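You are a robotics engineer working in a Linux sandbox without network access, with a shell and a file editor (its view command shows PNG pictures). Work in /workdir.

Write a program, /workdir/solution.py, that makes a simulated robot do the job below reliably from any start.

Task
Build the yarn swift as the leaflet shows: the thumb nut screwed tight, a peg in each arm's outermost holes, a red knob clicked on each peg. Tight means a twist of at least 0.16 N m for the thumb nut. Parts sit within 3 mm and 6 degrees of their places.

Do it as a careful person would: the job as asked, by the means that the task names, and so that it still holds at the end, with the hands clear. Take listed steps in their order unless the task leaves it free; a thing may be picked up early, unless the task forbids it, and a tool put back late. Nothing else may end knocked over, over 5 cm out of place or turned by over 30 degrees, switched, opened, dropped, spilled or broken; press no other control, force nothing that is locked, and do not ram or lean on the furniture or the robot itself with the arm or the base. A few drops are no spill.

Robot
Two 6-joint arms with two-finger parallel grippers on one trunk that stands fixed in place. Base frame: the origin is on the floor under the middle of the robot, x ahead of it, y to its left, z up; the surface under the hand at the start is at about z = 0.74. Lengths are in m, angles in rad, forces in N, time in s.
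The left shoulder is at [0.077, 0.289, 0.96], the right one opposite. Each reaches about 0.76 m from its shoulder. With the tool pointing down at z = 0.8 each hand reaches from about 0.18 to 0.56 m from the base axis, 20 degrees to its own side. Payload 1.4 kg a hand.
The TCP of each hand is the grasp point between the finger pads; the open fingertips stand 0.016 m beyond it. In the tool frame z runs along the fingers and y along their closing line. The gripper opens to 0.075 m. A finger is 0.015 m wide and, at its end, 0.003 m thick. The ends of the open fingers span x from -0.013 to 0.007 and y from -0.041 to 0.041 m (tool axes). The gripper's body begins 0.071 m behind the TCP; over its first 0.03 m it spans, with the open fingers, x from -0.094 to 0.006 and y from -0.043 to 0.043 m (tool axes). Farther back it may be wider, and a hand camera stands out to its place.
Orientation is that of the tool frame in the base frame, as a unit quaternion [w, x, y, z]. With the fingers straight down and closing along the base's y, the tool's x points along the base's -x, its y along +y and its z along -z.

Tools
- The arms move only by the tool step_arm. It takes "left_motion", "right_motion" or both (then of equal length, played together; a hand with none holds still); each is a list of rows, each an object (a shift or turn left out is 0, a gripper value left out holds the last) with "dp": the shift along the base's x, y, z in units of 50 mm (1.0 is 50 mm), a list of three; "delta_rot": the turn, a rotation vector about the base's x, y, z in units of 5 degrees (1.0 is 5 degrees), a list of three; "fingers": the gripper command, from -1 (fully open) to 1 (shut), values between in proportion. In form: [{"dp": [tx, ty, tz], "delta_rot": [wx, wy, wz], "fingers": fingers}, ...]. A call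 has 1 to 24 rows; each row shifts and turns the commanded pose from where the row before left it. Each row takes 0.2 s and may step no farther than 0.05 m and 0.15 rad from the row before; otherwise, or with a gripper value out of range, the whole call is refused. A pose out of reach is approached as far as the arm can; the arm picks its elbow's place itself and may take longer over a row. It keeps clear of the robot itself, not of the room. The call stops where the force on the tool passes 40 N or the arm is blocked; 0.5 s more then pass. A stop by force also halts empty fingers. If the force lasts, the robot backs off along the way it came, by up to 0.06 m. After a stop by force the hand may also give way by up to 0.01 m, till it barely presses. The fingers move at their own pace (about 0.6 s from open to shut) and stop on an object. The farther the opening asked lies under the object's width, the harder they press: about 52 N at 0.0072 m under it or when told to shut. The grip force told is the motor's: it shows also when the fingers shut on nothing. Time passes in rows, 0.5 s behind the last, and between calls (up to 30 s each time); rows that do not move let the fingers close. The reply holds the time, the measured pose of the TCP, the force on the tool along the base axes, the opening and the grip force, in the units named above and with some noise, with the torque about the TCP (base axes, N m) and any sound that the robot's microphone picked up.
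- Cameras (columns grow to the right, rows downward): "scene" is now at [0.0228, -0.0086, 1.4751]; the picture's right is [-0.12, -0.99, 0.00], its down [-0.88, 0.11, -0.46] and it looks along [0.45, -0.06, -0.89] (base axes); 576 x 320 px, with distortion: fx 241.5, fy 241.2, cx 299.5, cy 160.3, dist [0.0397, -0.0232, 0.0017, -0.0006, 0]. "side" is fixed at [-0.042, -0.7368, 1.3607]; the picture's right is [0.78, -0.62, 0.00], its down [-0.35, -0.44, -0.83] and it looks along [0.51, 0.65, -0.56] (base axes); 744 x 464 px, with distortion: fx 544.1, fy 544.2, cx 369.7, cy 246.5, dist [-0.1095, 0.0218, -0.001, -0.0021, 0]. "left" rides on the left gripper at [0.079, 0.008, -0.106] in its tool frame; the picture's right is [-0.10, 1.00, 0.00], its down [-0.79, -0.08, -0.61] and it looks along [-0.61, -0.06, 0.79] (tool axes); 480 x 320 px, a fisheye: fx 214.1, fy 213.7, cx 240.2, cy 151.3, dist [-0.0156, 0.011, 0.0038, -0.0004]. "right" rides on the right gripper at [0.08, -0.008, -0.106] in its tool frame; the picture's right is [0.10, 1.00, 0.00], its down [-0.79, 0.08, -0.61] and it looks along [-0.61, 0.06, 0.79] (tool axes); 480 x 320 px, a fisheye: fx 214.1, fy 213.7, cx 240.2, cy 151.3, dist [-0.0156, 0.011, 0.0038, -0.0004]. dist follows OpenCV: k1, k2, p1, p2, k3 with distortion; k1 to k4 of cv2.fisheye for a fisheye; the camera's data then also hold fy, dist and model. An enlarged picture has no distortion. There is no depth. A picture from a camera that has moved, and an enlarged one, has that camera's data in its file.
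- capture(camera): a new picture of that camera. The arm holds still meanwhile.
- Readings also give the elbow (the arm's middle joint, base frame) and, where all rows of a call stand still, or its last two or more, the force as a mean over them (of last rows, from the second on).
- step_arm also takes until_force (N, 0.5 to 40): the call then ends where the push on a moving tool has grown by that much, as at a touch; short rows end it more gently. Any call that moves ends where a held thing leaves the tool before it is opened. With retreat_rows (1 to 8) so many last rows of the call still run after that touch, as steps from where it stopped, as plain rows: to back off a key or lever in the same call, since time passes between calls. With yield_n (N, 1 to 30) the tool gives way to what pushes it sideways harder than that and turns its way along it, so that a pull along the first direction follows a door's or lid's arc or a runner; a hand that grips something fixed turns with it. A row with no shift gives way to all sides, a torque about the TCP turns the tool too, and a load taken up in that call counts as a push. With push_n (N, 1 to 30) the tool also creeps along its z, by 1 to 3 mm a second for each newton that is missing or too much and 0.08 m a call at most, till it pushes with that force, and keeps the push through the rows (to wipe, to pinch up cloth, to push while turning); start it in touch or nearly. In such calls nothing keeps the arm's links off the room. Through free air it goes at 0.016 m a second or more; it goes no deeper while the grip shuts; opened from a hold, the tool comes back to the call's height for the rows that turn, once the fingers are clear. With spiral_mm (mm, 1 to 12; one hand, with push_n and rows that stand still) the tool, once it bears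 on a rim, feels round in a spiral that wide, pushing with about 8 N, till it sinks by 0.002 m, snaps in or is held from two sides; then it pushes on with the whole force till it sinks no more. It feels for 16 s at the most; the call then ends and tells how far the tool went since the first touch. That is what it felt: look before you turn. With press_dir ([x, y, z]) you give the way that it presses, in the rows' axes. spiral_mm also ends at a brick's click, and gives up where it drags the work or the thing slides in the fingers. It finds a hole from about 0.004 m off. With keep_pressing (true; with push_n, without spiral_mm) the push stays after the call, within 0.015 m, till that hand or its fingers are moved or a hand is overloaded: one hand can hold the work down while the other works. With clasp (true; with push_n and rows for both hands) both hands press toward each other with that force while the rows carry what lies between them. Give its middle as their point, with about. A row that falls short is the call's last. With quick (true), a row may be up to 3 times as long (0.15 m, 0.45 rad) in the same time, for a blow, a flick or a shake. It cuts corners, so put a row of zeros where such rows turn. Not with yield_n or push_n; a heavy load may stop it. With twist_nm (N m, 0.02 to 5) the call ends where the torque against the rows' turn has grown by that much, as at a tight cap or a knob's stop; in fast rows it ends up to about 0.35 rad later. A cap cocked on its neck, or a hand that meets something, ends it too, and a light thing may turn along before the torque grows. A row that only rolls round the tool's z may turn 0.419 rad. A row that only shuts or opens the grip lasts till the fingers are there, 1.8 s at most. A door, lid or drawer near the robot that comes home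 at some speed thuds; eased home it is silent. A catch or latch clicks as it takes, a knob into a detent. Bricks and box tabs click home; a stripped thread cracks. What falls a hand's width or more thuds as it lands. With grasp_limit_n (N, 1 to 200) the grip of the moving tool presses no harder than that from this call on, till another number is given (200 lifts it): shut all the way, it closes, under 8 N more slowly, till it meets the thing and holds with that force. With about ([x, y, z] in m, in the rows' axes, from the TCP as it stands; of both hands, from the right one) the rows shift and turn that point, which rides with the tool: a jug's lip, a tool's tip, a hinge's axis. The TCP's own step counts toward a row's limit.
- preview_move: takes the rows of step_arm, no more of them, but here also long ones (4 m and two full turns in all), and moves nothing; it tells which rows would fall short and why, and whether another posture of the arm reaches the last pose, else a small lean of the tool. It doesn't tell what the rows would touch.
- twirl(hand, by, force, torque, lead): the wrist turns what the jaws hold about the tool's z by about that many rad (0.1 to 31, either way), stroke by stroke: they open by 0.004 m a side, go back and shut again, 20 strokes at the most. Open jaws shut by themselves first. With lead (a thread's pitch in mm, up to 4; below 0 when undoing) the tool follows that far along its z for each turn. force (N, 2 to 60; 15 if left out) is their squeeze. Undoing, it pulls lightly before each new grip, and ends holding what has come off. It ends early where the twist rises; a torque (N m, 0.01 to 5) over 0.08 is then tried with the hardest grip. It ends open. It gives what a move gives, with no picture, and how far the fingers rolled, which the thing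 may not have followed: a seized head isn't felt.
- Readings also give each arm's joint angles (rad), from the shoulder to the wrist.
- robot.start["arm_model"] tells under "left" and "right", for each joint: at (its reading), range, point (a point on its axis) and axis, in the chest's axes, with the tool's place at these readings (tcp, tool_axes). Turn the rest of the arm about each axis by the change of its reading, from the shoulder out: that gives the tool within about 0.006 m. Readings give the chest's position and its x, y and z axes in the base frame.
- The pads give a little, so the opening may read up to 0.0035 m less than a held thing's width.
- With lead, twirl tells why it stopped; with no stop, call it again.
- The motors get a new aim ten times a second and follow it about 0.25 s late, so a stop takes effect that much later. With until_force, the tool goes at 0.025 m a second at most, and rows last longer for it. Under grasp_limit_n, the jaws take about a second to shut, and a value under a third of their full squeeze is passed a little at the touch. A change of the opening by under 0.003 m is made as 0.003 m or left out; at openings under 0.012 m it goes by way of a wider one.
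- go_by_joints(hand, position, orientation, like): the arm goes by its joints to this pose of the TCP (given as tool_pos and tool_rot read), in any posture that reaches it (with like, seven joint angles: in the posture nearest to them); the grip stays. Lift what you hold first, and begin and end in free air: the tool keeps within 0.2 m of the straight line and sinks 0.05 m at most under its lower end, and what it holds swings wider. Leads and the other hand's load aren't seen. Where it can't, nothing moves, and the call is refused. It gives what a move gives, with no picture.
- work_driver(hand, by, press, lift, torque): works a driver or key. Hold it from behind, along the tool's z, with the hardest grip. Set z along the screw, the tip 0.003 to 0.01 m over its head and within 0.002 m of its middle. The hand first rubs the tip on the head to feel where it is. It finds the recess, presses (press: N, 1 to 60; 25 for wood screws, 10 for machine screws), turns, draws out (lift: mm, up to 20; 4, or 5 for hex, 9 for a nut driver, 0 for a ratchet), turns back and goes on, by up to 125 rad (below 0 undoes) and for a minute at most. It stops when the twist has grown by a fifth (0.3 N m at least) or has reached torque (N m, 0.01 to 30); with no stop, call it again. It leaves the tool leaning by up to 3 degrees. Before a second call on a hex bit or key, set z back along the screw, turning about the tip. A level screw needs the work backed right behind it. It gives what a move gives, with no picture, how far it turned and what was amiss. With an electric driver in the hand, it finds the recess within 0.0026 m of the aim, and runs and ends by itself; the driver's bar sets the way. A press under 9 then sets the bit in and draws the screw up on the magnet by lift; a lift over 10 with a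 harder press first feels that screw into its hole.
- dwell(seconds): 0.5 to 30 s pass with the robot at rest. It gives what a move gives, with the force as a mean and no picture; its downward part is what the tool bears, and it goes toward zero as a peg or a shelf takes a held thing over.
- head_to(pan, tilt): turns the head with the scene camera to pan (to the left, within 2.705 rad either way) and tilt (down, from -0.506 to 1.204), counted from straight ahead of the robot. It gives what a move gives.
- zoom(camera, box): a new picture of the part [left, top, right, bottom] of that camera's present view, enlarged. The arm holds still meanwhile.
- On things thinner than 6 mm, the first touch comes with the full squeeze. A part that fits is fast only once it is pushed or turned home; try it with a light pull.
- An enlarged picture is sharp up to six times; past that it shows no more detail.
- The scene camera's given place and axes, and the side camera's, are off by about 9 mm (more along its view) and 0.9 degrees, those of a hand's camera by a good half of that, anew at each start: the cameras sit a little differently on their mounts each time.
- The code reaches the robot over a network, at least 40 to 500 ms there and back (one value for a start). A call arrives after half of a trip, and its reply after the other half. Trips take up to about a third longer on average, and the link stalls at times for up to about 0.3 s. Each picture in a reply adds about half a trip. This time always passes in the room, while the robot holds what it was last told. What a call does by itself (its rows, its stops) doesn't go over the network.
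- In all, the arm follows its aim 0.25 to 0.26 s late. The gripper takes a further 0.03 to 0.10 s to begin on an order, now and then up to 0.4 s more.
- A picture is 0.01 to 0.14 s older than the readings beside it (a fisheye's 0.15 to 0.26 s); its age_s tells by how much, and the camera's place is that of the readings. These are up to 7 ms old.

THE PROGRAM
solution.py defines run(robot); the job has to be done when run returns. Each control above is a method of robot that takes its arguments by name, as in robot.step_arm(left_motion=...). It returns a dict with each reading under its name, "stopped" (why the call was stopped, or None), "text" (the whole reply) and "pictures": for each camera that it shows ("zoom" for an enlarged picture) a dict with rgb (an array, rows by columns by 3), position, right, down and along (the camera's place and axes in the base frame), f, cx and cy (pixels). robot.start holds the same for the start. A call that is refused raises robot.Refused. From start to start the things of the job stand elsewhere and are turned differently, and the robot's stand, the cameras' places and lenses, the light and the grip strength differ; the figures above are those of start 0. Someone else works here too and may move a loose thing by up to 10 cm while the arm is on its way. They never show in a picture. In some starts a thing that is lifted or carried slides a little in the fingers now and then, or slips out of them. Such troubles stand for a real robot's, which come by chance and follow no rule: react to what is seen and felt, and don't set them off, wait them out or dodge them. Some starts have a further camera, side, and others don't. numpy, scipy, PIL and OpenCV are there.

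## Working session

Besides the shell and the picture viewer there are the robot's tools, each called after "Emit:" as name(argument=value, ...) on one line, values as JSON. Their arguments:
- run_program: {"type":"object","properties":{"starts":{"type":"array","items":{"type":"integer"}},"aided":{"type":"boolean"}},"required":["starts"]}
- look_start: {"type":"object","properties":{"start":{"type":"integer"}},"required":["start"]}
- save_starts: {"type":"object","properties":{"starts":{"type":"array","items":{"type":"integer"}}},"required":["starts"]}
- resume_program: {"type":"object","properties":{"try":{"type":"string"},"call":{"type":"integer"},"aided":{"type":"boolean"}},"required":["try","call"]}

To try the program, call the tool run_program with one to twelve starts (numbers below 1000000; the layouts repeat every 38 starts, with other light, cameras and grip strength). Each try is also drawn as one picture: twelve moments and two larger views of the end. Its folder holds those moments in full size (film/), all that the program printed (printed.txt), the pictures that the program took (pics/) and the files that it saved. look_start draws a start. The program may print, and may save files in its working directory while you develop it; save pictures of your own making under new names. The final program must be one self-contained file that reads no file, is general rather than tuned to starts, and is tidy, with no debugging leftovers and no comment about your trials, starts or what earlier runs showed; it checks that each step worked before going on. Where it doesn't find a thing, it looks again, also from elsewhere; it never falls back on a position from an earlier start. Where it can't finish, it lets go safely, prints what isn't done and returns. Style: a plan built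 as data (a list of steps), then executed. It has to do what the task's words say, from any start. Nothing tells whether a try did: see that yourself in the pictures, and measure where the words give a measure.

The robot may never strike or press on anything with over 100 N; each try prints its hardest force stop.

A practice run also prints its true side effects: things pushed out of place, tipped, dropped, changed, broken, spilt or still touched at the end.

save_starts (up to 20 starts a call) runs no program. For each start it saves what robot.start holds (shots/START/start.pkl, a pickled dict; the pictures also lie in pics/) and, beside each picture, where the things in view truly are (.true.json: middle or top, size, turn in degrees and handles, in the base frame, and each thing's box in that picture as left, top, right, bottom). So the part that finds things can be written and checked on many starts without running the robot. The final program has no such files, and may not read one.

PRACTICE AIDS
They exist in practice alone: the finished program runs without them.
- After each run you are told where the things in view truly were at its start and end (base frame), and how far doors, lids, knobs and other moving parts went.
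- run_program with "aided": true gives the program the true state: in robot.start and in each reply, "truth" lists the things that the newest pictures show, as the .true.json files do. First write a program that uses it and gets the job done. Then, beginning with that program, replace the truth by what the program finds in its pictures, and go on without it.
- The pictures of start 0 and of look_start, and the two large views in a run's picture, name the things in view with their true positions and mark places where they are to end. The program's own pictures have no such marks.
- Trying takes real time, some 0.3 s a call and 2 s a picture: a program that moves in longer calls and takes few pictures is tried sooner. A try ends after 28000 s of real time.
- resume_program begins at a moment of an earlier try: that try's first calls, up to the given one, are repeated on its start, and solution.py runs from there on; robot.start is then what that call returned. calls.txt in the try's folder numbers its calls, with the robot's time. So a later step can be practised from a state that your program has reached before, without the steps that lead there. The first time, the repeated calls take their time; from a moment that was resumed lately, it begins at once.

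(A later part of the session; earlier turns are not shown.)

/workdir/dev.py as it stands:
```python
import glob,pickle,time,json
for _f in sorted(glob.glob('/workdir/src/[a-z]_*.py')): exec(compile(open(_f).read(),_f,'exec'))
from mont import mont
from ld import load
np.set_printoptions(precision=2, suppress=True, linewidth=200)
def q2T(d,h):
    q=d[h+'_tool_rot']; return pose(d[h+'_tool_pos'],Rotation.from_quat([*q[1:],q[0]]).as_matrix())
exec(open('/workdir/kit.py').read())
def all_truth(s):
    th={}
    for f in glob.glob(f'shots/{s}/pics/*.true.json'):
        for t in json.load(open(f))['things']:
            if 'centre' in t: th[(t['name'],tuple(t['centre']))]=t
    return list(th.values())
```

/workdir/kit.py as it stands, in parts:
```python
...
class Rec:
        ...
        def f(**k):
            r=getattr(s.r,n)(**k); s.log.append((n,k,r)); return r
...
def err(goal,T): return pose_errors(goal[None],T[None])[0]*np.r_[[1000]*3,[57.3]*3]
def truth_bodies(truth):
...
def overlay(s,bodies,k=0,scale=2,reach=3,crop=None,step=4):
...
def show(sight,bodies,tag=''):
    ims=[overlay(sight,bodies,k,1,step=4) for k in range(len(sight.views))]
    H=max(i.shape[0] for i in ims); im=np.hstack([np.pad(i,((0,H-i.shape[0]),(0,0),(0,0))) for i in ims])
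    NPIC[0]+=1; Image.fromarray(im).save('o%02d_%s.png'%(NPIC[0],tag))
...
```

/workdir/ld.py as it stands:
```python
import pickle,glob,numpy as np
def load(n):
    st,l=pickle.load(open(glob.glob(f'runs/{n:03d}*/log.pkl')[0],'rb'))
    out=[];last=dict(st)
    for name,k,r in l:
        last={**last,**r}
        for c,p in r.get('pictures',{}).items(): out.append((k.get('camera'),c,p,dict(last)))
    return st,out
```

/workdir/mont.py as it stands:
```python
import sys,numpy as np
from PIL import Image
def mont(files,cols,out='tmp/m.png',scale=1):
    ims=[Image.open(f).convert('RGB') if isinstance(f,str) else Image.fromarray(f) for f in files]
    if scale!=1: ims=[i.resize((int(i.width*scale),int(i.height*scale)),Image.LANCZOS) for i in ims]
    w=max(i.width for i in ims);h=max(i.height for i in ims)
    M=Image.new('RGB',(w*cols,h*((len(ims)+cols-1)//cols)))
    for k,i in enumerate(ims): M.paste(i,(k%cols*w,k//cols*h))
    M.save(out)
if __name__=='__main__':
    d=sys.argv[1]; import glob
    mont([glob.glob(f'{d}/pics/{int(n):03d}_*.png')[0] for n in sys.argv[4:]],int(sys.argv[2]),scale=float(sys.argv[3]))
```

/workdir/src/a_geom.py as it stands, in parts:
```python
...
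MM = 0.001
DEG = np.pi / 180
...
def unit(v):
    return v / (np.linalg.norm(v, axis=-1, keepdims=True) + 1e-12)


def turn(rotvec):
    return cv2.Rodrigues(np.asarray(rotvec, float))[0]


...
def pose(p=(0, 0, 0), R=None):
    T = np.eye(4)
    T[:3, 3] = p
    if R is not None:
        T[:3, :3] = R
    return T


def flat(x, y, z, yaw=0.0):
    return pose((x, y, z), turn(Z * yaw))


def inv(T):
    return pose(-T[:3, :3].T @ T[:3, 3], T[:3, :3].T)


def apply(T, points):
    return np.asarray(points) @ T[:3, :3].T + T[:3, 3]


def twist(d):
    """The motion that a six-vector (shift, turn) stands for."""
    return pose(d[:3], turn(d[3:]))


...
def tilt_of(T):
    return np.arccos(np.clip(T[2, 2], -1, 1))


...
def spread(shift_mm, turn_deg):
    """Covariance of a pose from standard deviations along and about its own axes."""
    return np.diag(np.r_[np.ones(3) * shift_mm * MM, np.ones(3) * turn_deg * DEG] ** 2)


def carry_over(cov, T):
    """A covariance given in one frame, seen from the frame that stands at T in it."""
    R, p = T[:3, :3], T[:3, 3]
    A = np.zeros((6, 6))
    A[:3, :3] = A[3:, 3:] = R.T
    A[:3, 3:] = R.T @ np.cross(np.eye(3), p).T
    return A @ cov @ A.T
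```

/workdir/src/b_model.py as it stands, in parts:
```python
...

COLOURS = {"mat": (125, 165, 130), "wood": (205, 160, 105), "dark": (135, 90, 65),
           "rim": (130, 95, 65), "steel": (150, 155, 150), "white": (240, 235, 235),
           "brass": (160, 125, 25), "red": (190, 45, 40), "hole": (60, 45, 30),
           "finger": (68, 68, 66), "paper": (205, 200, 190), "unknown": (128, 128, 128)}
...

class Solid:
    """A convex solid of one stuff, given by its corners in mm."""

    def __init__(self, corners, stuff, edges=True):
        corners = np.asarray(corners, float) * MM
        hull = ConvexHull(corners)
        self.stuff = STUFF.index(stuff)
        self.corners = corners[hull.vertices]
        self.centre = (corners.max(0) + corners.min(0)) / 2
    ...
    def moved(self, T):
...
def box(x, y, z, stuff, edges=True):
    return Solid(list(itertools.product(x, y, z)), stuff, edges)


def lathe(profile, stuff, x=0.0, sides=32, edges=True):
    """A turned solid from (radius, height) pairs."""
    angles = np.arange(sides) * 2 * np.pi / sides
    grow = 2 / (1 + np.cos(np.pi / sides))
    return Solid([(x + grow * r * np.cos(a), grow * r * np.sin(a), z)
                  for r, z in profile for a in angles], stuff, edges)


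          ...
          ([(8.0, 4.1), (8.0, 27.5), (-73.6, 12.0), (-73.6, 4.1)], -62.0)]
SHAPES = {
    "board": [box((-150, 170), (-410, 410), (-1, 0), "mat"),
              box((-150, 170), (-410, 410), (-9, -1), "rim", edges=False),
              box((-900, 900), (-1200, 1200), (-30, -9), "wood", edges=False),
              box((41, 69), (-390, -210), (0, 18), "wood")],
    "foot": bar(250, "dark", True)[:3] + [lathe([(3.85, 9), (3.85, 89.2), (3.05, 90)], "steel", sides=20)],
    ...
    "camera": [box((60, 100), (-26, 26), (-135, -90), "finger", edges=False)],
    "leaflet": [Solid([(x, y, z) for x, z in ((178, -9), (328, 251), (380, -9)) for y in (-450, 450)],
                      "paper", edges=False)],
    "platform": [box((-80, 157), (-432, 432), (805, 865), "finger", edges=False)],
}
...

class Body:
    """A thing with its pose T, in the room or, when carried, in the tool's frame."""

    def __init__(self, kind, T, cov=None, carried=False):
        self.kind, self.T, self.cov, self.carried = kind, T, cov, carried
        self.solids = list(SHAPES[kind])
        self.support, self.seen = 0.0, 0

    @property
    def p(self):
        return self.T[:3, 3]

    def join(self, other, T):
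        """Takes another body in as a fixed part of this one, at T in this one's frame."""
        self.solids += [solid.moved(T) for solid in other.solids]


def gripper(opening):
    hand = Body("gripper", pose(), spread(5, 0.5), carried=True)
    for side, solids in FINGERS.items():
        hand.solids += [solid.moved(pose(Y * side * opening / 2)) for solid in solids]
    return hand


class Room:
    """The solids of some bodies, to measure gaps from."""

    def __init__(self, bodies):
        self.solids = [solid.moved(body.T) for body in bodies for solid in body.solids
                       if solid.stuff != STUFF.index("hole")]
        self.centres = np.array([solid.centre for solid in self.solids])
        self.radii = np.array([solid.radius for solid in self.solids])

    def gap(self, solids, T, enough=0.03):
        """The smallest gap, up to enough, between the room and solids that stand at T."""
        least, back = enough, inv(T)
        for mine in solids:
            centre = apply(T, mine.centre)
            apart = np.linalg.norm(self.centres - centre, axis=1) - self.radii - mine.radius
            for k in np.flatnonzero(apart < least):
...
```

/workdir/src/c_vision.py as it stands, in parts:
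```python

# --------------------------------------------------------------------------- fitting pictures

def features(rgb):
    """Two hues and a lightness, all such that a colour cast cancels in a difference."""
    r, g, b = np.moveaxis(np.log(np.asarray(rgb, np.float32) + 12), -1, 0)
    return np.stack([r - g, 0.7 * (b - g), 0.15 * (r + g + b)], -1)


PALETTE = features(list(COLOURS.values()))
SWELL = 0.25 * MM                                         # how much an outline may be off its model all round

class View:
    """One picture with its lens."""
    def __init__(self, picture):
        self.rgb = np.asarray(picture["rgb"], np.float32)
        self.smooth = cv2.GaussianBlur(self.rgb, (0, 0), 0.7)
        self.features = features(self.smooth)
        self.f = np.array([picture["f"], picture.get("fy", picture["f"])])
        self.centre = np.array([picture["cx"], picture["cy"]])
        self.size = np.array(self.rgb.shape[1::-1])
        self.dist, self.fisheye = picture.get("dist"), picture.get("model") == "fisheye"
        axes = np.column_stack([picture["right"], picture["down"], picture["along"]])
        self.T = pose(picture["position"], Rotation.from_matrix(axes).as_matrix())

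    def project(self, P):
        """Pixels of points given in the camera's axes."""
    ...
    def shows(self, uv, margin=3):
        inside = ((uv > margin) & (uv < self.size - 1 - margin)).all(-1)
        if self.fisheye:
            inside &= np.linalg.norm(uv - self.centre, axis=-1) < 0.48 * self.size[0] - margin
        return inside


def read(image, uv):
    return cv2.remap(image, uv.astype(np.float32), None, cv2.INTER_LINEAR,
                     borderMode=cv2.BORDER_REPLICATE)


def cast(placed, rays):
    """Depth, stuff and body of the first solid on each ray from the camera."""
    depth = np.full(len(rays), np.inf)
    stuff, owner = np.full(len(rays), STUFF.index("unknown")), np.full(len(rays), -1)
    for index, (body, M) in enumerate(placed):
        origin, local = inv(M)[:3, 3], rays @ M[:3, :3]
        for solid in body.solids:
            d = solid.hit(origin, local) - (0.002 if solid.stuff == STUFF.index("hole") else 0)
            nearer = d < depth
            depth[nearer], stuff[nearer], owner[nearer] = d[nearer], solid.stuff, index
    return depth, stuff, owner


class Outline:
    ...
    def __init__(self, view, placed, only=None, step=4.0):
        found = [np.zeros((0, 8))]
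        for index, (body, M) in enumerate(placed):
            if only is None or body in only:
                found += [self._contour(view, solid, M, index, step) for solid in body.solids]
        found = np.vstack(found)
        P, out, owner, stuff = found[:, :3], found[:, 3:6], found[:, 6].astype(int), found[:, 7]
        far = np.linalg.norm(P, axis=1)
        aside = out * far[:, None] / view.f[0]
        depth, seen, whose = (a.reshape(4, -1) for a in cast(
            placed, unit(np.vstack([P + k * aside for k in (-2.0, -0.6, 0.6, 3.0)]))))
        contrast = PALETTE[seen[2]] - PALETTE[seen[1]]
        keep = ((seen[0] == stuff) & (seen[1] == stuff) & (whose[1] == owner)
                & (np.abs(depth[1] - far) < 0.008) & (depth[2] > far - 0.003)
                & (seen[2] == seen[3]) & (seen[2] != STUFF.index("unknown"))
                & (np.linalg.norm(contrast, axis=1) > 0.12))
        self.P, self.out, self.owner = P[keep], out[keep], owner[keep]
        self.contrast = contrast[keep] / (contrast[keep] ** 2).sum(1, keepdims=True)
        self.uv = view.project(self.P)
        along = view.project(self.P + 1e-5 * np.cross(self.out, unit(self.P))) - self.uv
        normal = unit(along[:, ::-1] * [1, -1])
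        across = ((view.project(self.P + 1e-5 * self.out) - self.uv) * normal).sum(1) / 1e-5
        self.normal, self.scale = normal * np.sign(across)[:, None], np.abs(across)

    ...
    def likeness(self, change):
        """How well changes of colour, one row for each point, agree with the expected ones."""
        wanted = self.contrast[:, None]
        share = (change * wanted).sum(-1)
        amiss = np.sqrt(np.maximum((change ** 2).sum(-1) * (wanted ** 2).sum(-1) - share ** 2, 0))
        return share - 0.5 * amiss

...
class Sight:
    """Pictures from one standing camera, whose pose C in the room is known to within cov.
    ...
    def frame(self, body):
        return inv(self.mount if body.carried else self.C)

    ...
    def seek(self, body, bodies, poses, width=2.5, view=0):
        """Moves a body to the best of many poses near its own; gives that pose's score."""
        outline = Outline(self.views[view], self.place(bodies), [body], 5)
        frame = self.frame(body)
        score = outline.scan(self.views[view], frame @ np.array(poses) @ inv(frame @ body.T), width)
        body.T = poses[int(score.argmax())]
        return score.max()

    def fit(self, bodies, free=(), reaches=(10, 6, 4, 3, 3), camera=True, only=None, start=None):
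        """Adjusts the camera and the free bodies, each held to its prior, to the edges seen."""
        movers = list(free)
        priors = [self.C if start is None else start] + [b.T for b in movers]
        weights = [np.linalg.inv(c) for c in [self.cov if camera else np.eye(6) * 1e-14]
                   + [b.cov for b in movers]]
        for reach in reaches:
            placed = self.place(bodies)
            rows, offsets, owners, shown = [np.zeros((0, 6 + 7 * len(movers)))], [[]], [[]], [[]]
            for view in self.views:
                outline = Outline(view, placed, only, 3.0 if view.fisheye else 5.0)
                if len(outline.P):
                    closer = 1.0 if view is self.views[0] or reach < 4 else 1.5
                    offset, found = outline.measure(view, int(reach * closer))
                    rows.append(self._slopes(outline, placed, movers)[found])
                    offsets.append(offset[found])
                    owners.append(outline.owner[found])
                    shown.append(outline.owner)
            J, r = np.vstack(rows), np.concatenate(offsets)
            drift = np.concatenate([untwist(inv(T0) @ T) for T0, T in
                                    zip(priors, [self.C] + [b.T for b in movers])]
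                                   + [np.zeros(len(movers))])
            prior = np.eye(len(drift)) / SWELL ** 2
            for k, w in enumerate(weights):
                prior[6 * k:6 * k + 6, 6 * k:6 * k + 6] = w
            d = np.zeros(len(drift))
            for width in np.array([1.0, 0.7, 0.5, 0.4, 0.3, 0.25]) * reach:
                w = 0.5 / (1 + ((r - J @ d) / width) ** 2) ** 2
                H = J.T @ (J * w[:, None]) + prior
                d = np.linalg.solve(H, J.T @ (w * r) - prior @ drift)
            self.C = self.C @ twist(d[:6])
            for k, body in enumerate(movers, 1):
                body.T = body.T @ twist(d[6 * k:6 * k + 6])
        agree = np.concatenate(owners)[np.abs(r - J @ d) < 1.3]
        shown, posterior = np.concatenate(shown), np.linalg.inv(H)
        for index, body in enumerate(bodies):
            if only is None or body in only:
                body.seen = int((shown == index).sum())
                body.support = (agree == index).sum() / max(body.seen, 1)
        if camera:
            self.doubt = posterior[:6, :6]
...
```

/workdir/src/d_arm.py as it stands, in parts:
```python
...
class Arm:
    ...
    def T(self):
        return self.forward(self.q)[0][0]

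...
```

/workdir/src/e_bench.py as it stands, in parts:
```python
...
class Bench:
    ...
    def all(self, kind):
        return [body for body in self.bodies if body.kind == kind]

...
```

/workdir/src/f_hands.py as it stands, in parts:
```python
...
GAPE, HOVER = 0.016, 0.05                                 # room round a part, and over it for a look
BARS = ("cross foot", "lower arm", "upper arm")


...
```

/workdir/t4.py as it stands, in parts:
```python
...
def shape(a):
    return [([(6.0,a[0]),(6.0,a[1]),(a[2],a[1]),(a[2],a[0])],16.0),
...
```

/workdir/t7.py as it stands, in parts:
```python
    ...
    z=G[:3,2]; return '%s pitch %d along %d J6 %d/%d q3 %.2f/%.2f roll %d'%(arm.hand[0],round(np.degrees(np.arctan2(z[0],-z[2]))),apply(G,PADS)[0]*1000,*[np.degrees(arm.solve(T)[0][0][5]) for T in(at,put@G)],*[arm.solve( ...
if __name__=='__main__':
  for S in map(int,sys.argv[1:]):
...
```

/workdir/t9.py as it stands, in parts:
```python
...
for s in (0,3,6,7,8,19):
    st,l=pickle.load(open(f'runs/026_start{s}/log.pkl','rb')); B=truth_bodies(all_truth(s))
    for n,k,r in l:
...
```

```bash
cd /workdir; for r in 025; do echo "=== $r"; sed -n '/^def tru(/,$p' runs/${r}_start15/solution.py | tail -n +3; cut -c1-200 runs/${r}_start15/printed.txt | head -42; done
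```

```text
=== 025

def run(robot):
    r=Rec(robot); b=restore(r,23,338); L,R=b.arms['left'],b.arms['right']; foot=b.one('foot'); arm=R; arms=b.one('lower arm'); peg=arm.load
    try:
        seat=min([flat(*(.16*heading(a*np.pi/2))[:2],.003) for a in range(4)],key=lambda s:np.linalg.norm((arms.T@s)[:3,3]-(arm.T@peg.T)[:3,3]))
        seat=seat@flat(0,0,0,yaw_of(inv(arms.T)@arm.T@peg.T)); P=lambda h: shifted(arms.T@seat,Z*h)@inv(peg.T)
        def near(x,n,p): 
            t=min([t for t in x['truth'] if t['name']==n],key=lambda t:np.linalg.norm(t['centre']-p)); return np.round(np.array(t['centre'])*1000).astype(int).tolist(),t['tilt']
        def st(tag,part): x=arm.reply; print(tag,fmt(inv(arms.T@seat)@arm.T@part.T),arm.force,sounds(x),near(x,'swift peg' if part.kind=='peg' else 'peg knob',arm.T[:3,3]),tru(b,x,('swift foot','swift arm')))
        for d in (.008,0,-.006,-.012,-.018,-.024,-.03,-.012,0):
            arm.move(P(d),free=False,pace=.01); st(d,peg)
        checkpoint(b,'peg home'); arm.move(P(.008),free=False); st('pull',peg); arm.move(P(.016),free=False); st('pull',peg); arm.move(P(-.003),free=False); st('back',peg)
        release(b,arm,.06); arms.join(peg,seat); b.look(arm,peg.p,[arms]); x=r.capture(camera='right'); print(near(x,'swift peg',peg.p),tru(b,x,('swift foot','swift arm')))
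        knob=sorted(b.all('knob'),key=lambda k:k.p[1])[1]
        arm,G,at,put=b.choose([R],knob,[(0,arms.T@seat@flat(0,0,.082))],.012); print(fmt(G),fmt(put))
        knob.T=at@inv(G); pick(b,arm,knob,G); seat=inv(arms.T)@put
        _,P=mate(b,arm,arms,seat,.011,depth=.008)
        checkpoint(b,'knob on')
        for d in (0,-.006,-.012,-.018,-.024,-.03,-.036,-.044):
            arm.move(P(d),free=False,pace=.01); st(d,knob)
            if sounds(arm.reply): break
    finally: r.save()
0.008 [-0.2 -1.   9.9] mm [ 0.21 -0.06 -0.14] deg [5.2, 2.0, -0.4] [] ([342, -124, 865], 0) [(397,29,794,153,0)][(397,29,816,70,1),(397,29,816,160,179)]
0 [ 0.4 -0.6  2.7] mm [ 0.29 -0.32 -0.36] deg [0.6, -0.3, 1.8] [] ([343, -124, 859], 0) [(397,29,794,153,0)][(397,29,817,70,3),(397,29,816,160,177)]
-0.006 [ 0.5 -0.6 -2.1] mm [ 0.05 -0.27 -0.16] deg [0.0, -0.3, 3.0] [] ([343, -123, 854], 0) [(397,29,794,153,0)][(397,28,817,70,5),(397,29,817,160,175)]
-0.012 [ 1.9 -0.1 -7.8] mm [ 0.19 -0.65 -0.15] deg [-0.3, 0.8, 2.2] [] ([344, -122, 848], 1) [(397,29,794,153,0)][(397,29,816,71,2),(397,29,816,161,178)]
-0.018 [  2.   -0.  -12.9] mm [ 0.24 -1.02 -0.27] deg [1.1, -0.3, 3.0] [] ([344, -122, 843], 1) [(397,29,794,153,0)][(397,29,817,71,5),(397,29,817,161,175)]
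-0.024 [  2.   -0.8 -15.3] mm [ 0.09 -0.98  0.19] deg [0.9, 0.6, 5.5] [] ([344, -123, 841], 1) [(397,29,794,153,0)][(397,28,817,71,5),(397,29,817,161,175)]
-0.03 [  2.2  -0.1 -17.5] mm [ 0.12 -0.88  0.09] deg [-1.0, -1.1, 10.2] [] ([344, -123, 839], 1) [(397,29,794,153,1)][(397,28,817,71,6),(397,29,817,161,174)]
-0.012 [  1.6   0.5 -10.7] mm [ 0.4  -0.82 -0.25] deg [-0.1, -0.1, -4.3] [] ([343, -122, 845], 1) [(397,29,794,153,0)][(397,29,817,71,4),(397,29,817,160,176)]
0 [0.9 0.3 0.6] mm [ 0.32 -0.56 -0.03] deg [-0.2, 0.1, -3.5] [] ([342, -122, 856], 1) [(397,29,794,153,0)][(397,29,816,70,0),(397,29,816,160,180)]
== checkpoint peg home call 347
pull [ 0.9 -0.2  8.8] mm [ 0.33 -0.56 -0.14] deg [-0.3, 0.5, -4.2] [] ([342, -122, 864], 1) [(397,29,794,153,0)][(397,29,816,70,0),(397,29,816,160,180)]
pull [-3.5 -0.6 16.1] mm [ 0.28  0.28 -0.15] deg [-1.2, -0.2, -2.4] [] ([339, -125, 871], 0) [(397,29,794,153,0)][(397,29,816,70,0),(397,29,816,160,180)]
back [ 1.8  0.3 -0.3] mm [ 0.15 -0.29 -0.04] deg [0.7, 0.2, 2.1] [] ([344, -122, 856], 0) [(397,29,794,153,0)][(397,29,816,70,0),(397,30,816,160,180)]
 released [] []
 o1 hand [-1.  -1.2 -0.3  0.  -0.  -0.2] | lower arm [ 0.1  0.4 -0.   0.2 -0.2  0.7] 0.56/414
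([344, -122, 854], 0) [(397,29,794,153,0)][(397,29,816,70,0),(397,30,816,160,180)]
[-2.8  0.  19.4] mm [  0. 168.   0.] deg [ 343.8 -122.5  891. ] mm [ 0.26 -0.1  25.72] deg
 o2 hand [ 1.4  0.5  0.7  0.   0.  -0.2] | knob [ 0.4  0.   0.  -0.  -0.  -0. ] 1.00/81
 pick knob [-2.09  0.09 -8.69 -0.29  0.68  0.16] -> [-0.08  0.53 -0.09 -0.08 -0.11  0.16] 1
 grip 0.0227 0.0227 54.7 []
 o3 hand [-0.8  0.3 -1.2  0.  -0.1  0.1] | knob [ 0.4 -0.4 -0.6 -0.2  0.2 -0. ] 0.61/74 | lower arm [ 0.5 -0.1  0.  -0.  -0.2 -0.1] 0.55/502
  err [  3.1   -0.9  -15.71   0.47  -0.43  -0.8 ] -> [ 0.23  0.35  0.5  -0.01  0.39 -0.34] 0.5 1
 o4 hand [-0.6  0.7  0.5  0.  -0.   0.2] | knob [-0.   0.1 -0.3  0.   0.5  0. ] 0.65/80 | lower arm [-0.  -0.1 -0.   0.  -0.1  0. ] 0.61/503
  err [ 0.92 -0.62  0.09  0.26 -0.07 -0.53] -> [ 0.06  0.57  0.3   0.19 -0.1   0.05] 0.9 4
 o5 hand [-0.  -0.1  0.  -0.  -0.   0. ] | knob [ 0.1 -0.  -0.  -0.   0.2 -0. ] 0.62/79 | lower arm [ 0.2  0.   0.   0.  -0.  -0. ] 0.58/500
  err [ 0.03  0.77  0.19  0.35 -0.23  0.03] -> [ 0.33  0.04 -0.08  0.14 -0.28  0.82] 0.8 1
entered? part rel seat [-2.3  0.1  2.1] mm [-0.14  2.03 -0.73] deg [-1.9, -1.1, 0.0] []
== checkpoint knob on call 376
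0 [3.3 0.2 2.4] mm [-0.09 -0.35  0.1 ] deg [4.7, 2.8, 1.0] [] ([347, -121, 904], 2) [(397,29,794,153,0)][(397,29,816,70,0),(397,30,816,160,180)]
-0.006 [ 0.9  0.1 -5. ] mm [-0.02 -0.13  0.  ] deg [-1.2, -0.1, 0.9] [] ([345, -122, 898], 1) [(397,29,794,153,0)][(397,29,816,71,2),(397,29,816,161,178)]
-0.012 [ 1.8 -0.  -8.9] mm [-0.22  0.03 -0.02] deg [-0.4, 0.2, 2.5] [] ([346, -122, 894], 1) [(397,29,794,153,0)][(397,29,817,71,4),(397,29,817,161,176)]
-0.018 [  0.4  -0.7 -14.2] mm [-0.14  0.03  0.33] deg [1.1, 0.9, 5.1] [] ([345, -123, 888], 1) [(397,29,794,153,0)][(397,28,817,71,6),(397,29,817,161,175)]
-0.024 [  1.   -0.6 -15.3] mm [-0.16 -0.09  0.21] deg [-0.3, 0.8, 7.5] [] ([345, -123, 888], 1) [(397,29,794,153,0)][(397,28,817,71,6),(397,29,817,161,174)]
-0.03 [  1.8  -0.8 -17.3] mm [-0.22 -0.43  0.09] deg [0.8, 0.0, 11.0] [] ([346, -123, 886], 2) [(397,29,794,153,1)][(397,28,817,72,6),(397,29,817,161,174)]
-0.036 [  4.6  -0.9 -18.7] mm [-0.27 -1.13  0.1 ] deg [0.2, 0.3, 14.1] [] ([348, -122, 885], 2) [(397,29,794,153,1)][(397,28,817,72,7),(397,29,817,162,173)]
-0.044 [  5.   -1.9 -21.3] mm [-0.38 -1.69 -0.03] deg [0.4, -0.9, 18.1] ['heard: snap'] ([349, -123, 882], 3) [(397,29,794,153,1)][(397,28,817,72,7),(397,29,817,162,173)]
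```

```bash
cd /workdir; cp -r src tmp/src_v1; python3 - <<'E'
import re
p='src/b_model.py'; s=open(p).read()
a=s.index('COLOURS = {'); b=s.index('class Solid')
s=s[:a]+'''# stuff: its two hues and its lightness (see features), counted from those of the green mat
LOOKS = {"mat": (0, 0, 0), "wood": (0.35, -0.11, 0.04), "dark": (0.45, -0.05, -0.15),
         "rim": (0.42, -0.08, -0.15), "steel": (0.17, 0.09, 0.0), "white": (0.19, 0.1, 0.2),
         "brass": (0.3, -0.46, -0.22), "red": (0.95, 0.02, -0.17), "hole": (0.5, -0.2, -0.5),
         "finger": (0.2, 0.1, -0.33), "unknown": (0, 0, 0)}
GLARE = {"brass": (0.2, -0.05, 0.2), "steel": (0.17, 0.05, -0.2)}     # a shiny stuff's other look
STUFF = list(LOOKS)
PALETTE = np.array([[LOOKS[s] for s in STUFF], [GLARE.get(s, LOOKS[s]) for s in STUFF]], np.float32)


'''+s[b:]
s=s.replace('''              box((41, 69), (-390, -210), (0, 18), "wood")],''','''              box((41, 69), (-390, -210), (0, 18), "wood"),
              lathe([(3.7, 0), (3.7, 18)], "wood", sides=12).moved(FIXTURES["washer"][0] @ flat(0, 0, -0.008))],''')
s=s.replace('''SHAPES = {
    "board": [box((-150, 170), (-410, 410), (-1, 0), "mat"),
              box((-150, 170), (-410, 410), (-9, -1), "rim", edges=False),''','''MAT = np.array([(-150, 170), (-410, 410)])                # the board's extent, and its thickness
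STEP = 9
# where the board's post and rack hold their parts
FIXTURES = {"washer": [flat(-0.010, 0.190, 0.008)],
            "peg": [flat(0.055, y, 0.003) for y in (-0.233, -0.278, -0.323, -0.368)]}
SHAPES = {
    "board": [box(*MAT, (-1, 0), "mat"), box(*MAT, (-STEP, -1), "rim", edges=False),''')
s=s.replace('box((-900, 900), (-1200, 1200), (-30, -9), "wood", edges=False)','box((-900, 900), (-1200, 1200), (-30, -STEP), "wood", edges=False)')
s=s.replace('''for y in (-450, 450)],
                      "paper", edges=False)],''','''for y in (-260, 260)],
                      "unknown", edges=False)],''')
s=s.replace('''(805, 865), "finger", edges=False)''','''(805, 865), "unknown", edges=False)''')
a=s.index('class Body'); b=s.index('def gripper')
s=s[:a]+'''class Body:
    """A thing with its pose T, in the room or, when carried, in the tool's frame.

    A part that is built in rides on its base and moves with it.
    """

    def __init__(self, kind, T, cov=None, carried=False):
        self.kind, self.T, self.cov, self.carried = kind, T, cov, carried
        self.solids = list(SHAPES[kind])
        self.base, self.riders = None, []
        self.support, self.seen = 0.0, 0

    @property
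    def p(self):
        return self.T[:3, 3]

    @property
    def seat(self):
        return self.T if self.base is None else inv(self.base.T) @ self.T

    @property
    def family(self):
        return [self] + [body for rider in self.riders for body in rider.family]

    def place(self, T):
        step = T @ inv(self.T)
        for body in self.family:
            body.T = step @ body.T

    def mount(self, base, seat=None):
        if self.base is not None:
            self.base.riders.remove(self)
        self.base = base
        if base is not None:
            base.riders.append(self)
            self.place(base.T @ seat)


'''+s[b:]
open(p,'w').write(s)

p='src/c_vision.py'; s=open(p).read()
s=s.replace("PALETTE = features(list(COLOURS.values()))\n","")
s=s.replace('''        contrast = PALETTE[seen[2]] - PALETTE[seen[1]]
''','''        contrast = PALETTE[:, seen[2]] - PALETTE[:, seen[1]]
''')
s=s.replace("(np.linalg.norm(contrast, axis=1) > 0.12))","(np.linalg.norm(contrast[0], axis=1) > 0.12))")
s=s.replace("self.contrast = contrast[keep] / (contrast[keep] ** 2).sum(1, keepdims=True)","self.contrast = contrast[:, keep] / np.maximum((contrast[:, keep] ** 2).sum(2, keepdims=True), 0.03)")
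s=s.replace('''        wanted = self.contrast[:, None]
''','''        wanted = self.contrast[:, :, None]
''')
s=s.replace("        return share - 0.5 * amiss","        return (share - 0.5 * amiss).max(0)")
s=s.replace('''self.place(bodies), [body], 5)''','''self.place(bodies), body.family, 5)''')
s=s.replace("        body.T = poses[int(score.argmax())]","        body.place(poses[int(score.argmax())])")
s=s.replace("+ [b.T for b in movers]\n","+ [b.seat for b in movers]\n").replace("[self.C] + [b.T for b in movers])]","[self.C] + [b.seat for b in movers])]")
s=s.replace("                body.T = body.T @ twist(d[6 * k:6 * k + 6])","                body.place(body.T @ twist(d[6 * k:6 * k + 6]))")
a=s.index("        for index, (body, M) in enumerate(placed):\n            mine = outline.owner == index")
s=s[:a]+'''        bodies, frames = zip(*placed)
        in_room = np.array([not body.carried for body in bodies])[outline.owner]
        J[in_room, :6] = -np.c_[g, np.cross(outline.P, g)][in_room]
        for k, body in enumerate(movers):
            M = frames[bodies.index(body)]
            mine = np.array([other in body.family for other in bodies])[outline.owner]
            J[mine, 6 * k + 6:6 * k + 12] = np.c_[g @ M[:3, :3],
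                                                  np.cross(outline.P - M[:3, 3], g) @ M[:3, :3]][mine]
            J[:, k - len(movers)] = outline.scale * (outline.owner == bodies.index(body))
        return J
'''
open(p,'w').write(s)
E
git init -q . 2>/dev/null; printf 'runs\nshots\ntmp\npics\nstart0\n__pycache__\n' > .gitignore; git add -A >/dev/null 2>&1; git commit -qm "riders, palette" 2>&1 | tail -1; python3 t9.py 2>&1 | grep -E "^[0-9]" | cut -c1-600
```

```text
bash: line 218: git: command not found
6 nut 0.33; 19 knob 0.23; 
1 washer 0.25; 2 foot 0.06; 2 upper arm 0.34; 2 knob 0.0; 3 upper arm 0.4; 3 peg 0.33; 7 peg 0.25; 8 cross foot 0.38; 10 upper arm 0.35; 12 peg 0.4; 12 peg 0.33; 14 upper arm 0.36; 15 washer 0.4; 15 upper arm 0.4; 
```

```bash
cd /workdir; mv src/f_hands.py src/g_hands.py; mv src/e_bench.py src/f_bench.py; cat > src/e_find.py <<'E'


# --------------------------------------------------------------------------- finding the parts

CELL = 2 * MM                                             # the grid of a view from above
GRID = np.mgrid[-0.22:0.24:CELL, -0.5:0.5:CELL, 0:1].transpose(1, 2, 3, 0)[:, :, 0]
BARS = ("foot", "cross foot", "lower arm", "upper arm")
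ALIKE = (("lower arm", "upper arm"), ("foot", "cross foot"), ("washer",), ("peg",),
         ("spacer", "nut"), ("knob",))
TOPPLED = pose(R=turn(Y * np.pi / 2))


def on_top(T, shift=4.0, yaw=3.0):
    """How the pose of a thing on a level top may differ from T."""
    return carry_over(spread([shift, shift, 0.2], [0.1, 0.1, yaw]), pose(R=T[:3, :3]))


def extent(kind):
    """Half the width, and the height, of a kind of part."""
    return np.vstack([solid.corners for solid in SHAPES[kind]]).max(0)[1:]


def rests(kind, x, y, yaw, lying):
    """Poses, in the board's frame, in which a loose part can lie with its middle over a point."""
    radius, height = extent(kind)
    out = np.r_[[x, y] - np.clip([x, y], *MAT.T * MM), 0]
    off, centred = np.linalg.norm(out), pose(-Z * height / 2)
    if lying:
        return [flat(x, y, radius - STEP * MM * (off > 0), yaw) @ TOPPLED @ centred]
    poses = [flat(x, y, 0, yaw)] * bool(off < 0.004 or kind in BARS and off < radius)
    poses += [flat(x, y, -STEP * MM, yaw)] * bool(off > radius - 0.004)
    if 0 < off < radius + 0.004 and kind not in BARS:
        leans = np.arange(10, 37) * DEG
        beyond = (STEP * MM / np.sin(leans) - radius) * np.cos(leans)
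        k = np.abs(beyond + height / 2 * np.sin(leans) - off).argmin()
        z = height / 2 * np.cos(leans[k]) - beyond[k] * np.tan(leans[k])
        poses.append(pose((x, y, z), turn(np.cross(Z, unit(out)) * leans[k])) @ centred)
    return poses


def misfit(tones, stuff):
    """How unlike a stuff colours are."""
    return np.minimum(np.min([np.linalg.norm((tones - looks[stuff]) * [1, 1, 0.6], axis=-1)
                              for looks in PALETTE], 0), 0.45)


def find_board(sight, platform):
    """The pose of the board that best covers the green in the first view."""
    view, cell = sight.views[0], 4 * MM
    grid = np.mgrid[0:0.9:cell, -0.8:0.8:cell, TOP:TOP + 1].transpose(1, 2, 3, 0)[:, :, 0]
    P = apply(inv(sight.C), grid)
    uv = view.project(P)
    hidden = np.isfinite(cast(sight.place([platform]), unit(P.reshape(-1, 3)))[0])
    green = (read(view.green, uv) * 1.15 - 0.15) * view.shows(uv) * ~hidden.reshape(P.shape[:2])
    best = (-np.inf,)
    for yaw in np.arange(-20, 21, 2) * DEG:
        local = apply(flat(0, 0, 0, -yaw), np.mgrid[-0.32:0.321:cell, -0.48:0.481:cell, 0:1]
                      .transpose(1, 2, 3, 0))[:, :, 0, :2] / MM
        kernel = ((local > MAT[:, 0]) & (local < MAT[:, 1])).all(-1)
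        score = cv2.filter2D(green, -1, kernel / kernel.sum(), borderType=cv2.BORDER_CONSTANT)
        cell_index = np.unravel_index(score.argmax(), score.shape)
        best = max(best, (score.max(), flat(*grid[cell_index], yaw)), key=lambda b: b[0])
    return best[1] if best[0] > 0.2 else None


class Search:
    """Looks for parts in what a sight shows beyond the bodies that are known."""

    def __init__(self, sight, bodies):
        self.sight, self.bodies, self.board = sight, list(bodies), bodies[0]

    def spots(self, kind, lying, count):
        """The places and yaws where a part's top view best matches the pictures."""
        radius, height = extent(kind)
        stance = pose(Z * radius) @ TOPPLED @ pose(-Z * height / 2) if lying else pose()
        half = 0.19 if kind in BARS else 0.05
        plan = np.mgrid[-half:half + 1e-6:CELL, -half:half + 1e-6:CELL, -3:-2].reshape(3, -1).T
        depth, stuffs, _ = cast([(Body(kind, pose()), pose(-3 * Z) @ stance)], unit(plan))
        P = apply(inv(self.sight.C) @ self.board.T,
                  GRID + Z * (3 - np.median(depth[np.isfinite(depth)])))
        depth, behind, _ = (a.reshape(P.shape[:2]) for a in cast(
            self.sight.place(self.bodies), unit(P.reshape(-1, 3))))
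        tones, seen = np.zeros(P.shape, np.float32), np.zeros(P.shape[:2], bool)
        for view in self.sight.views:
            uv = view.project(P)
            shown = view.shows(uv) & (P[..., 2] > 0.02)
            tones[shown], seen[shown] = read(view.tones, uv)[shown], True
        seen &= depth > np.linalg.norm(P, axis=-1) - 0.004
        side = int(np.sqrt(len(plan)))
        layers = [((misfit(tones, behind) - misfit(tones, stuff)) * seen,
                   np.float32(stuffs == stuff).reshape(side, side) * (3 if STUFF[stuff] == "hole" else 1))
                  for stuff in set(stuffs) - {STUFF.index("unknown")}]
        yaws = (np.arange(0, 180, 3) if kind in BARS else np.arange(0, 360, 15) if lying else [0])
        scores = np.zeros((len(yaws), *seen.shape), np.float32)
        for score, yaw in zip(scores, yaws):
            spin = cv2.getRotationMatrix2D((side // 2, side // 2), float(yaw), 1)
            for gain, mask in layers:
                score += cv2.filter2D(gain, -1, cv2.warpAffine(mask, spin, (side, side)),
                                      borderType=cv2.BORDER_CONSTANT)
        score, found = scores.max(0), []
        for _ in range(count):
            k = np.unravel_index(score.argmax(), score.shape)
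            yaw = yaws[scores[(slice(None), *k)].argmax()] * DEG
            found.append((*GRID[k][:2], yaw, lying))
            away = np.abs((GRID - GRID[k]) @ turn(Z * yaw))
            score[(away[..., 0] < (half if kind in BARS else 1.5 * radius)) & (away[..., 1] < 1.5 * radius)] = -np.inf
        return found

    def gain(self, body):
        """By how much the colours are better explained with the body: summed over its
        area in square mm, and on average."""
        M = self.sight.frame(body) @ body.T
        corners = apply(M, np.vstack([solid.corners for solid in body.solids]))
        view = max(self.sight.views, key=lambda v: v.f[0] * v.shows(v.project(corners)).mean() ** 3)
        low, high = (np.clip(f(view.project(corners), 0), 0, view.size) for f in (np.min, np.max))
        step = max(1, np.sqrt(np.prod(high - low) / 8000))
        uv = np.mgrid[low[0]:high[0] + 1:step, low[1]:high[1] + 1:step].reshape(2, -1).T
        uv = uv[view.shows(uv, 0)]
        if len(uv) < 20:
            return 0.0, 0.0
        rays = view.rays(uv)
        depth, stuff, _ = cast([(body, M)], rays)
        far, behind, _ = cast(self.sight.place([b for b in self.bodies if b is not body]), rays)
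        tones = read(view.tones, uv[None])[0]
        gains = (misfit(tones, behind) - misfit(tones, stuff))[depth < far - 0.001]
        total = gains.sum() * (step * np.linalg.norm(corners.mean(0)) / view.f[0] / MM) ** 2
        return total, gains.sum() / max(len(gains), 20)

    def trial(self, kind, T):
        """A part fitted to the pictures from a pose in the board's frame."""
        T = self.board.T @ T
        body = Body(kind, T, on_top(T))
        self.sight.fit(self.bodies + [body], [body], (6, 4, 3), camera=False, only=[body])
        body.total, body.mean = self.gain(body)
        body.merit = body.total * (0.3 + body.support)
        return body

    def find(self, kinds):
        """As many of these kinds of parts as the pictures show."""
        known = len(self.bodies)
        for group in ALIKE:
            wanted = [kind for kind in kinds if kind in group]
            trials = [self.trial(kind, T) for kind in set(wanted) for T in FIXTURES.get(kind, [])]
            self.accept(trials, wanted)
            trials = []
            for kind in sorted(set(wanted)):
                for lying in [False] * (kind != "peg") + [True] * (kind not in BARS + ("washer",)):
                    trials += [self.trial(kind, T) for spot in self.spots(kind, lying, len(wanted) + 1)
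                               for T in rests(kind, *spot)]
            self.accept(trials, wanted)
        return self.bodies[known:]

    def accept(self, trials, wanted):
        for body in sorted(trials, key=lambda b: -b.merit):
            ok = body.kind in wanted and body.support > 0.3 and self.gain(body)[0] > 0.6 * body.total > 0 and body.mean > 0.03
            if DEBUG: print('   ', '*' if ok else ' ', body.kind, np.round((inv(self.board.T) @ body.T)[:3, 3] * 1000), round(tilt_of(body.T) / DEG), 'tot %.0f mean %.2f sup %.2f/%d merit %.0f' % (body.total, body.mean, body.support, body.seen, body.merit))
            if ok:
                wanted.remove(body.kind)
                self.bodies.append(body)
DEBUG=0
E
python3 - <<'E'
p='/workdir/src/c_vision.py'; s=open(p).read()
s=s.replace('''        self.features = features(self.smooth)
''','''        self.features = features(self.smooth)
        self.green = np.float32((self.features[..., :2] < (-0.05, -0.02)).all(-1))
        greens = self.features[self.green > 0]
        self.tones = self.features - (np.median(greens, 0) if len(greens) > 500 else MAT_LOOK)
''')
s=s.replace('''SWELL = ''','''MAT_LOOK = np.float32([-0.18, -0.1, 2.3])
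SWELL = ''',1)
open(p,'w').write(s)
p='/workdir/src/b_model.py'; s=open(p).read()
s=s.replace('''MAT = np.array([(-150, 170), (-410, 410)])                # the board's extent, and its thickness
STEP = 9''','''MAT, STEP = np.array([(-150, 170), (-410, 410)]), 9       # the board's extent and thickness
TOP = 0.74 + STEP * MM''')
open(p,'w').write(s)
p='/workdir/src/g_hands.py'; s=open(p).read()
s=s.replace('BARS = ("cross foot", "lower arm", "upper arm")\n','')
open(p,'w').write(s)
E
cat > t10.py <<'E'
exec(open('dev.py').read())
import sys
DEBUG=int(sys.argv[1])
KINDS=['foot','cross foot','lower arm','upper arm','spacer','washer','nut']+['peg','knob']*4
def report(found,board,s):
    TB=truth_bodies(all_truth(s)); out=[]
    for b in found:
        rel=inv(board.T)@b.T; c=lambda T,k: apply(T,Z*extent(k)[1]/2)
        ts=[t for t in TB if t.kind==b.kind]
        if not ts: out.append(b.kind+' ?'); continue
        t=min(ts,key=lambda t:np.linalg.norm(c(inv(TB[0].T)@t.T,b.kind)-c(rel,b.kind)))
        e=np.linalg.norm(c(inv(TB[0].T)@t.T,b.kind)-c(rel,b.kind))*1000; dt=(tilt_of(b.T)-tilt_of(t.T))/DEG
        out.append('%s %.1f%s%s'%(b.kind[:2],e,' dt%d'%dt if abs(dt)>2 else '',' WRONG' if e>6 else ''))
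    print(s,'board',np.round(err(board.T,TB[0].T)[[0,1,5]],1),len(found),out)
if __name__=='__main__':
  for s in map(int,sys.argv[2:]):
    st,l=pickle.load(open(f'runs/026_start{s}/log.pkl','rb')); t=time.time()
    vs=[View(list(r['pictures'].values())[0]) for n,k,r in l if n in('capture','zoom')]
    sight=Sight(vs[:3],vs[0].T,spread(9,1)); plat=Body('platform',pose())
    T=find_board(sight,plat); board=Body('board',T,on_top(T,30,5)); B=[board,plat]
    sight.fit(B,[board],(12,8,6,4,3))
    found=Search(sight,B).find(KINDS); report(found,board,s); print('  ',round(time.time()-t,1),'s',board.support)
E
python3 t10.py 1 0 | cut -c1-250
```

```text
    * lower arm [140. 216.  -0.] 0 tot 4116 mean 0.32 sup 0.88/139 merit 4848
    * upper arm [ 140. -215.    0.] 0 tot 4215 mean 0.31 sup 0.82/131 merit 4739
      upper arm [140. 216.  -0.] 0 tot 4040 mean 0.31 sup 0.83/137 merit 4573
      lower arm [ 140. -215.   -0.] 0 tot 4126 mean 0.31 sup 0.73/137 merit 4250
      upper arm [140.  16.  -0.] 0 tot 2456 mean 0.20 sup 0.58/175 merit 2169
      lower arm [140.  16.  -0.] 0 tot 2438 mean 0.20 sup 0.56/182 merit 2098
    * cross foot [ 70. 276.   0.] 0 tot 3074 mean 0.33 sup 0.96/118 merit 3865
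    * foot [-0.  1.  0.] 0 tot 2432 mean 0.33 sup 0.93/215 merit 3003
      cross foot [-0.  1.  0.] 0 tot 2534 mean 0.33 sup 0.84/197 merit 2896
      foot [ 70. 275.  -0.] 0 tot 2761 mean 0.31 sup 0.74/136 merit 2858
      cross foot [ 86. 405.   0.] 0 tot 995 mean 0.10 sup 0.08/119 merit 382
      foot [ 85. 403.   0.] 0 tot 906 mean 0.09 sup 0.07/135 merit 339
    * washer [ -9. 191.   8.] 0 tot 156 mean 0.19 sup 1.00/22 merit 202
    * peg [  55. -323.    3.] 0 tot 245 mean 0.24 sup 0.96/25 merit 308
    * peg [  55. -277.    3.] 0 tot 219 mean 0.23 sup 0.86/22 merit 255
    * peg [  55. -367.    3.] 0 tot 190 mean 0.17 sup 1.00/25 merit 247
    * peg [  55. -232.    3.] 0 tot 207 mean 0.24 sup 0.83/23 merit 233
    * nut [-80. 168.   0.] 0 tot 192 mean 0.27 sup 1.00/33 merit 250
      nut [-77. 157.  14.] 90 tot 155 mean 0.27 sup 0.71/24 merit 156
    * spacer [-171.  122.   -9.] 0 tot 54 mean 0.03 sup 1.00/25 merit 70
      nut [-182.  -61.    5.] 90 tot 93 mean 0.15 sup 0.42/33 merit 68
      nut [-192.  -76.    5.] 90 tot 106 mean 0.15 sup 0.25/36 merit 58
      spacer [-189.  120.   11.] 90 tot 40 mean 0.02 sup 0.94/17 merit 50
      nut [-181.  -79.   -9.] 0 tot 73 mean 0.10 sup 0.27/41 merit 41
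      nut [-167.  123.   -9.] 0 tot 19 mean 0.03 sup 0.57/37 merit 16
      spacer [-199.  -32.   11.] 90 tot 1 mean 0.00 sup 0.00/0 merit 0
      spacer [233. 112.  -9.] 0 tot -2 mean -0.00 sup 0.33/6 merit -1
      spacer [ 124. -405.   20.] 90 tot -63 mean -0.03 sup 0.00/5 merit -19
      spacer [   7. -405.    0.] 0 tot -237 mean -0.09 sup 0.06/16 merit -86
    * knob [-142. -351.    0.] 0 tot 217 mean 0.28 sup 1.00/13 merit 282
    * knob [ -18. -145.    0.] 0 tot 160 mean 0.29 sup 1.00/27 merit 208
      knob [-151. -354.   12.] 90 tot 197 mean 0.30 sup 0.73/11 merit 202
    * knob [-169. -133.   -9.] 0 tot 146 mean 0.25 sup 1.00/18 merit 190
      knob [ -26. -150.   12.] 90 tot 137 mean 0.29 sup 1.00/21 merit 178
    * knob [  31. -409.   12.] 90 tot 170 mean 0.25 sup 0.73/15 merit 175
      knob [  27. -416.    0.] 0 tot 167 mean 0.22 sup 0.73/15 merit 173
      knob [-178. -137.    3.] 90 tot 124 mean 0.25 sup 0.93/14 merit 152
      knob [-166.  118.   -9.] 0 tot 0 mean 0.00 sup 0.00/0 merit 0
      knob [-162.  118.   -5.] 21 tot 0 mean 0.00 sup 0.00/0 merit 0
      knob [-175.  123.    3.] 90 tot 0 mean 0.00 sup 0.00/0 merit 0
0 board [ 0.1 -0.9  0.3] 15 ['lo 0.7', 'up 0.3', 'cr 0.7', 'fo 1.0', 'wa 1.5', 'pe 0.7', 'pe 0.8', 'pe 0.8', 'pe 1.0', 'nu 1.2', 'sp 6.3 dt-14 WRONG', 'kn 2.0', 'kn 1.0', 'kn 1.9', 'kn 13.1 dt61 WRONG']
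   6.7 s 0.45409429280397023
```

```bash
cd /workdir; python3 - <<'E'
p='/workdir/src/e_find.py'; s=open(p).read()
a=s.index('def misfit'); b=s.index('def find_board')
s=s[:a]+'''def favour(tones, stuff, behind):
    """How much more like a stuff colours are than like what else would show there."""
    misfits = [np.min([np.linalg.norm((tones - looks[k]) * [1, 1, 0.6], axis=-1) for looks in PALETTE], 0)
               for k in (behind, stuff)]
    return np.subtract(*np.minimum(misfits, 0.45)) * (behind != STUFF.index("unknown"))


'''+s[b:]
s=s.replace("((misfit(tones, behind) - misfit(tones, stuff)) * seen,","(favour(tones, stuff, behind) * seen,")
s=s.replace("(misfit(tones, behind) - misfit(tones, stuff))[depth","favour(tones, stuff, behind)[depth")
s=s.replace('''        body.merit = body.total * (0.3 + body.support)
        return body
''','''        body.merit = body.total * (0.3 + body.support) * (0.75 if tilt_of(T) > 1 else 1)
        return body

    def resettle(self, body):
        """The best of the ways in which a part can rest about where it seems to be."""
        for _ in range(2):
            T = inv(self.board.T) @ body.T
            x, y, _ = apply(T, Z * extent(body.kind)[1] / 2)
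            poses = [rest for lying in {False, tilt_of(T) > 1}
                     for rest in rests(body.kind, x, y, np.arctan2(T[1, 2], T[0, 2]), lying)]
            body = max([self.trial(body.kind, rest) for rest in poses], key=lambda b: b.merit)
        return body
''')
s=s.replace('''                    trials += [self.trial(kind, T) for spot in self.spots(kind, lying, len(wanted) + 1)
                               for T in rests(kind, *spot)]
            self.accept(trials, wanted)
''','''                    trials += [self.trial(kind, T) for spot in self.spots(kind, lying, len(wanted) + 1)
                               for T in rests(kind, *spot)]
            if group[0] not in BARS:
                trials = [self.resettle(body) for body in trials if body.merit > 20]
            self.accept(trials, wanted)
''')
s=s.replace("body.support > 0.3 and self.gain(body)[0] > 0.6 * body.total > 0 and body.mean > 0.03","body.support > 0.5 and self.gain(body)[0] > max(0.6 * body.total, 20)")
open(p,'w').write(s)
p='/workdir/src/b_model.py'; s=open(p).read()
s=s.replace("box((-900, 900), (-1200, 1200)","box((-190, 900), (-1200, 1200)")
open(p,'w').write(s)
p='/workdir/t10.py'; s=open(p).read()
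s=s.replace("    found=Search","    B.append(Body('leaflet',board.T))\n    found=Search")
open(p,'w').write(s)
E
python3 t10.py 0 0 3 6 7 8 19| cut -c1-250
```

```text
0 board [ 0.1 -0.9  0.3] 15 ['lo 0.7', 'up 0.3', 'cr 0.7', 'fo 1.0', 'wa 1.5', 'pe 0.7', 'pe 0.8', 'pe 0.8', 'pe 1.0', 'nu 1.1', 'sp 6.3 dt-14 WRONG', 'kn 1.3', 'kn 0.9 dt2', 'kn 1.0', 'kn 1.4']
   7.7 s 0.45409429280397023
3 board [ 3.1 45.5 -0.3] 14 ['lo 447.7 WRONG', 'cr 37.2 WRONG', 'fo 22.7 WRONG', 'wa 35.6 WRONG', 'pe 8.9 WRONG', 'pe 8.4 WRONG', 'pe 7.7 WRONG', 'pe 381.1 dt89 WRONG', 'sp 27.4 WRONG', 'nu 36.8 WRONG', 'kn 3.5', 'kn 4.8', 'kn 6.5 WRONG', 'kn 16.0 WR
   8.4 s 0.30025445292620867
6 board [-9.9 13.6  0.9] 14 ['lo 0.6', 'up 0.2', 'cr 0.6', 'fo 0.2', 'wa 1.2', 'pe 0.5', 'pe 0.6', 'pe 0.6', 'pe 0.5', 'sp 0.6', 'kn 0.2', 'kn 0.2', 'kn 0.4', 'kn 0.3']
   7.3 s 0.4752252252252252
7 board [-48.9  -4.2  -1.4] 10 ['up 546.2 WRONG', 'fo 44.7 WRONG', 'cr 44.6 WRONG', 'wa 49.2 WRONG', 'pe 45.9 WRONG', 'sp 44.7 WRONG', 'nu 44.9 WRONG', 'kn 44.9 WRONG', 'kn 45.0 WRONG', 'kn 44.7 WRONG']
   7.9 s 0.5493562231759657
8 board [-11.1   2.    0. ] 15 ['lo 0.1', 'up 0.1', 'cr 0.1', 'fo 0.5', 'wa 1.0', 'pe 0.8', 'pe 0.9', 'pe 0.5', 'pe 0.8', 'nu 0.9', 'sp 0.7', 'kn 0.4', 'kn 0.5', 'kn 0.3', 'kn 0.4']
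   7.2 s 0.6186252771618626
19 board [-34.7 -39.    0.3] 8 ['up 197.8 WRONG', 'cr 24.2 WRONG', 'wa 34.7 WRONG', 'sp 28.7 WRONG', 'nu 407.4 WRONG', 'kn 39.0 WRONG', 'kn 37.6 WRONG', 'kn 45.1 WRONG']
   8.2 s 0.39651416122004357
```

```bash
cd /workdir; cat > t11.py <<'E'
exec(open('dev.py').read())
ims=[]
for s in (3,7,19):
    st,l=pickle.load(open(f'runs/026_start{s}/log.pkl','rb')); t=time.time()
    vs=[View(list(r['pictures'].values())[0]) for n,k,r in l if n in('capture','zoom')]
    sight=Sight(vs[:3],vs[0].T,spread(9,1)); plat=Body('platform',pose())
    T=find_board(sight,plat); board=Body('board',T,on_top(T,30,5)); B=[board,plat]
    print(s,err(T,truth_bodies(all_truth(s))[0].T))
    ims+=[np.uint8(vs[0].rgb*(0.4+0.6*vs[0].green[...,None])),overlay(sight,B,0,1)]
    sight.fit(B,[board],(12,8,6,4,3)); ims+=[overlay(sight,B,0,1)]
mont(ims,3)
E
python3 t11.py
```

```text
3 [3. 6. 0. 0. 0. 0.]
7 [-39.  -6.   0.   0.   0.  -2.]
19 [-27.  20.   0.   0.   0.  -2.]
```

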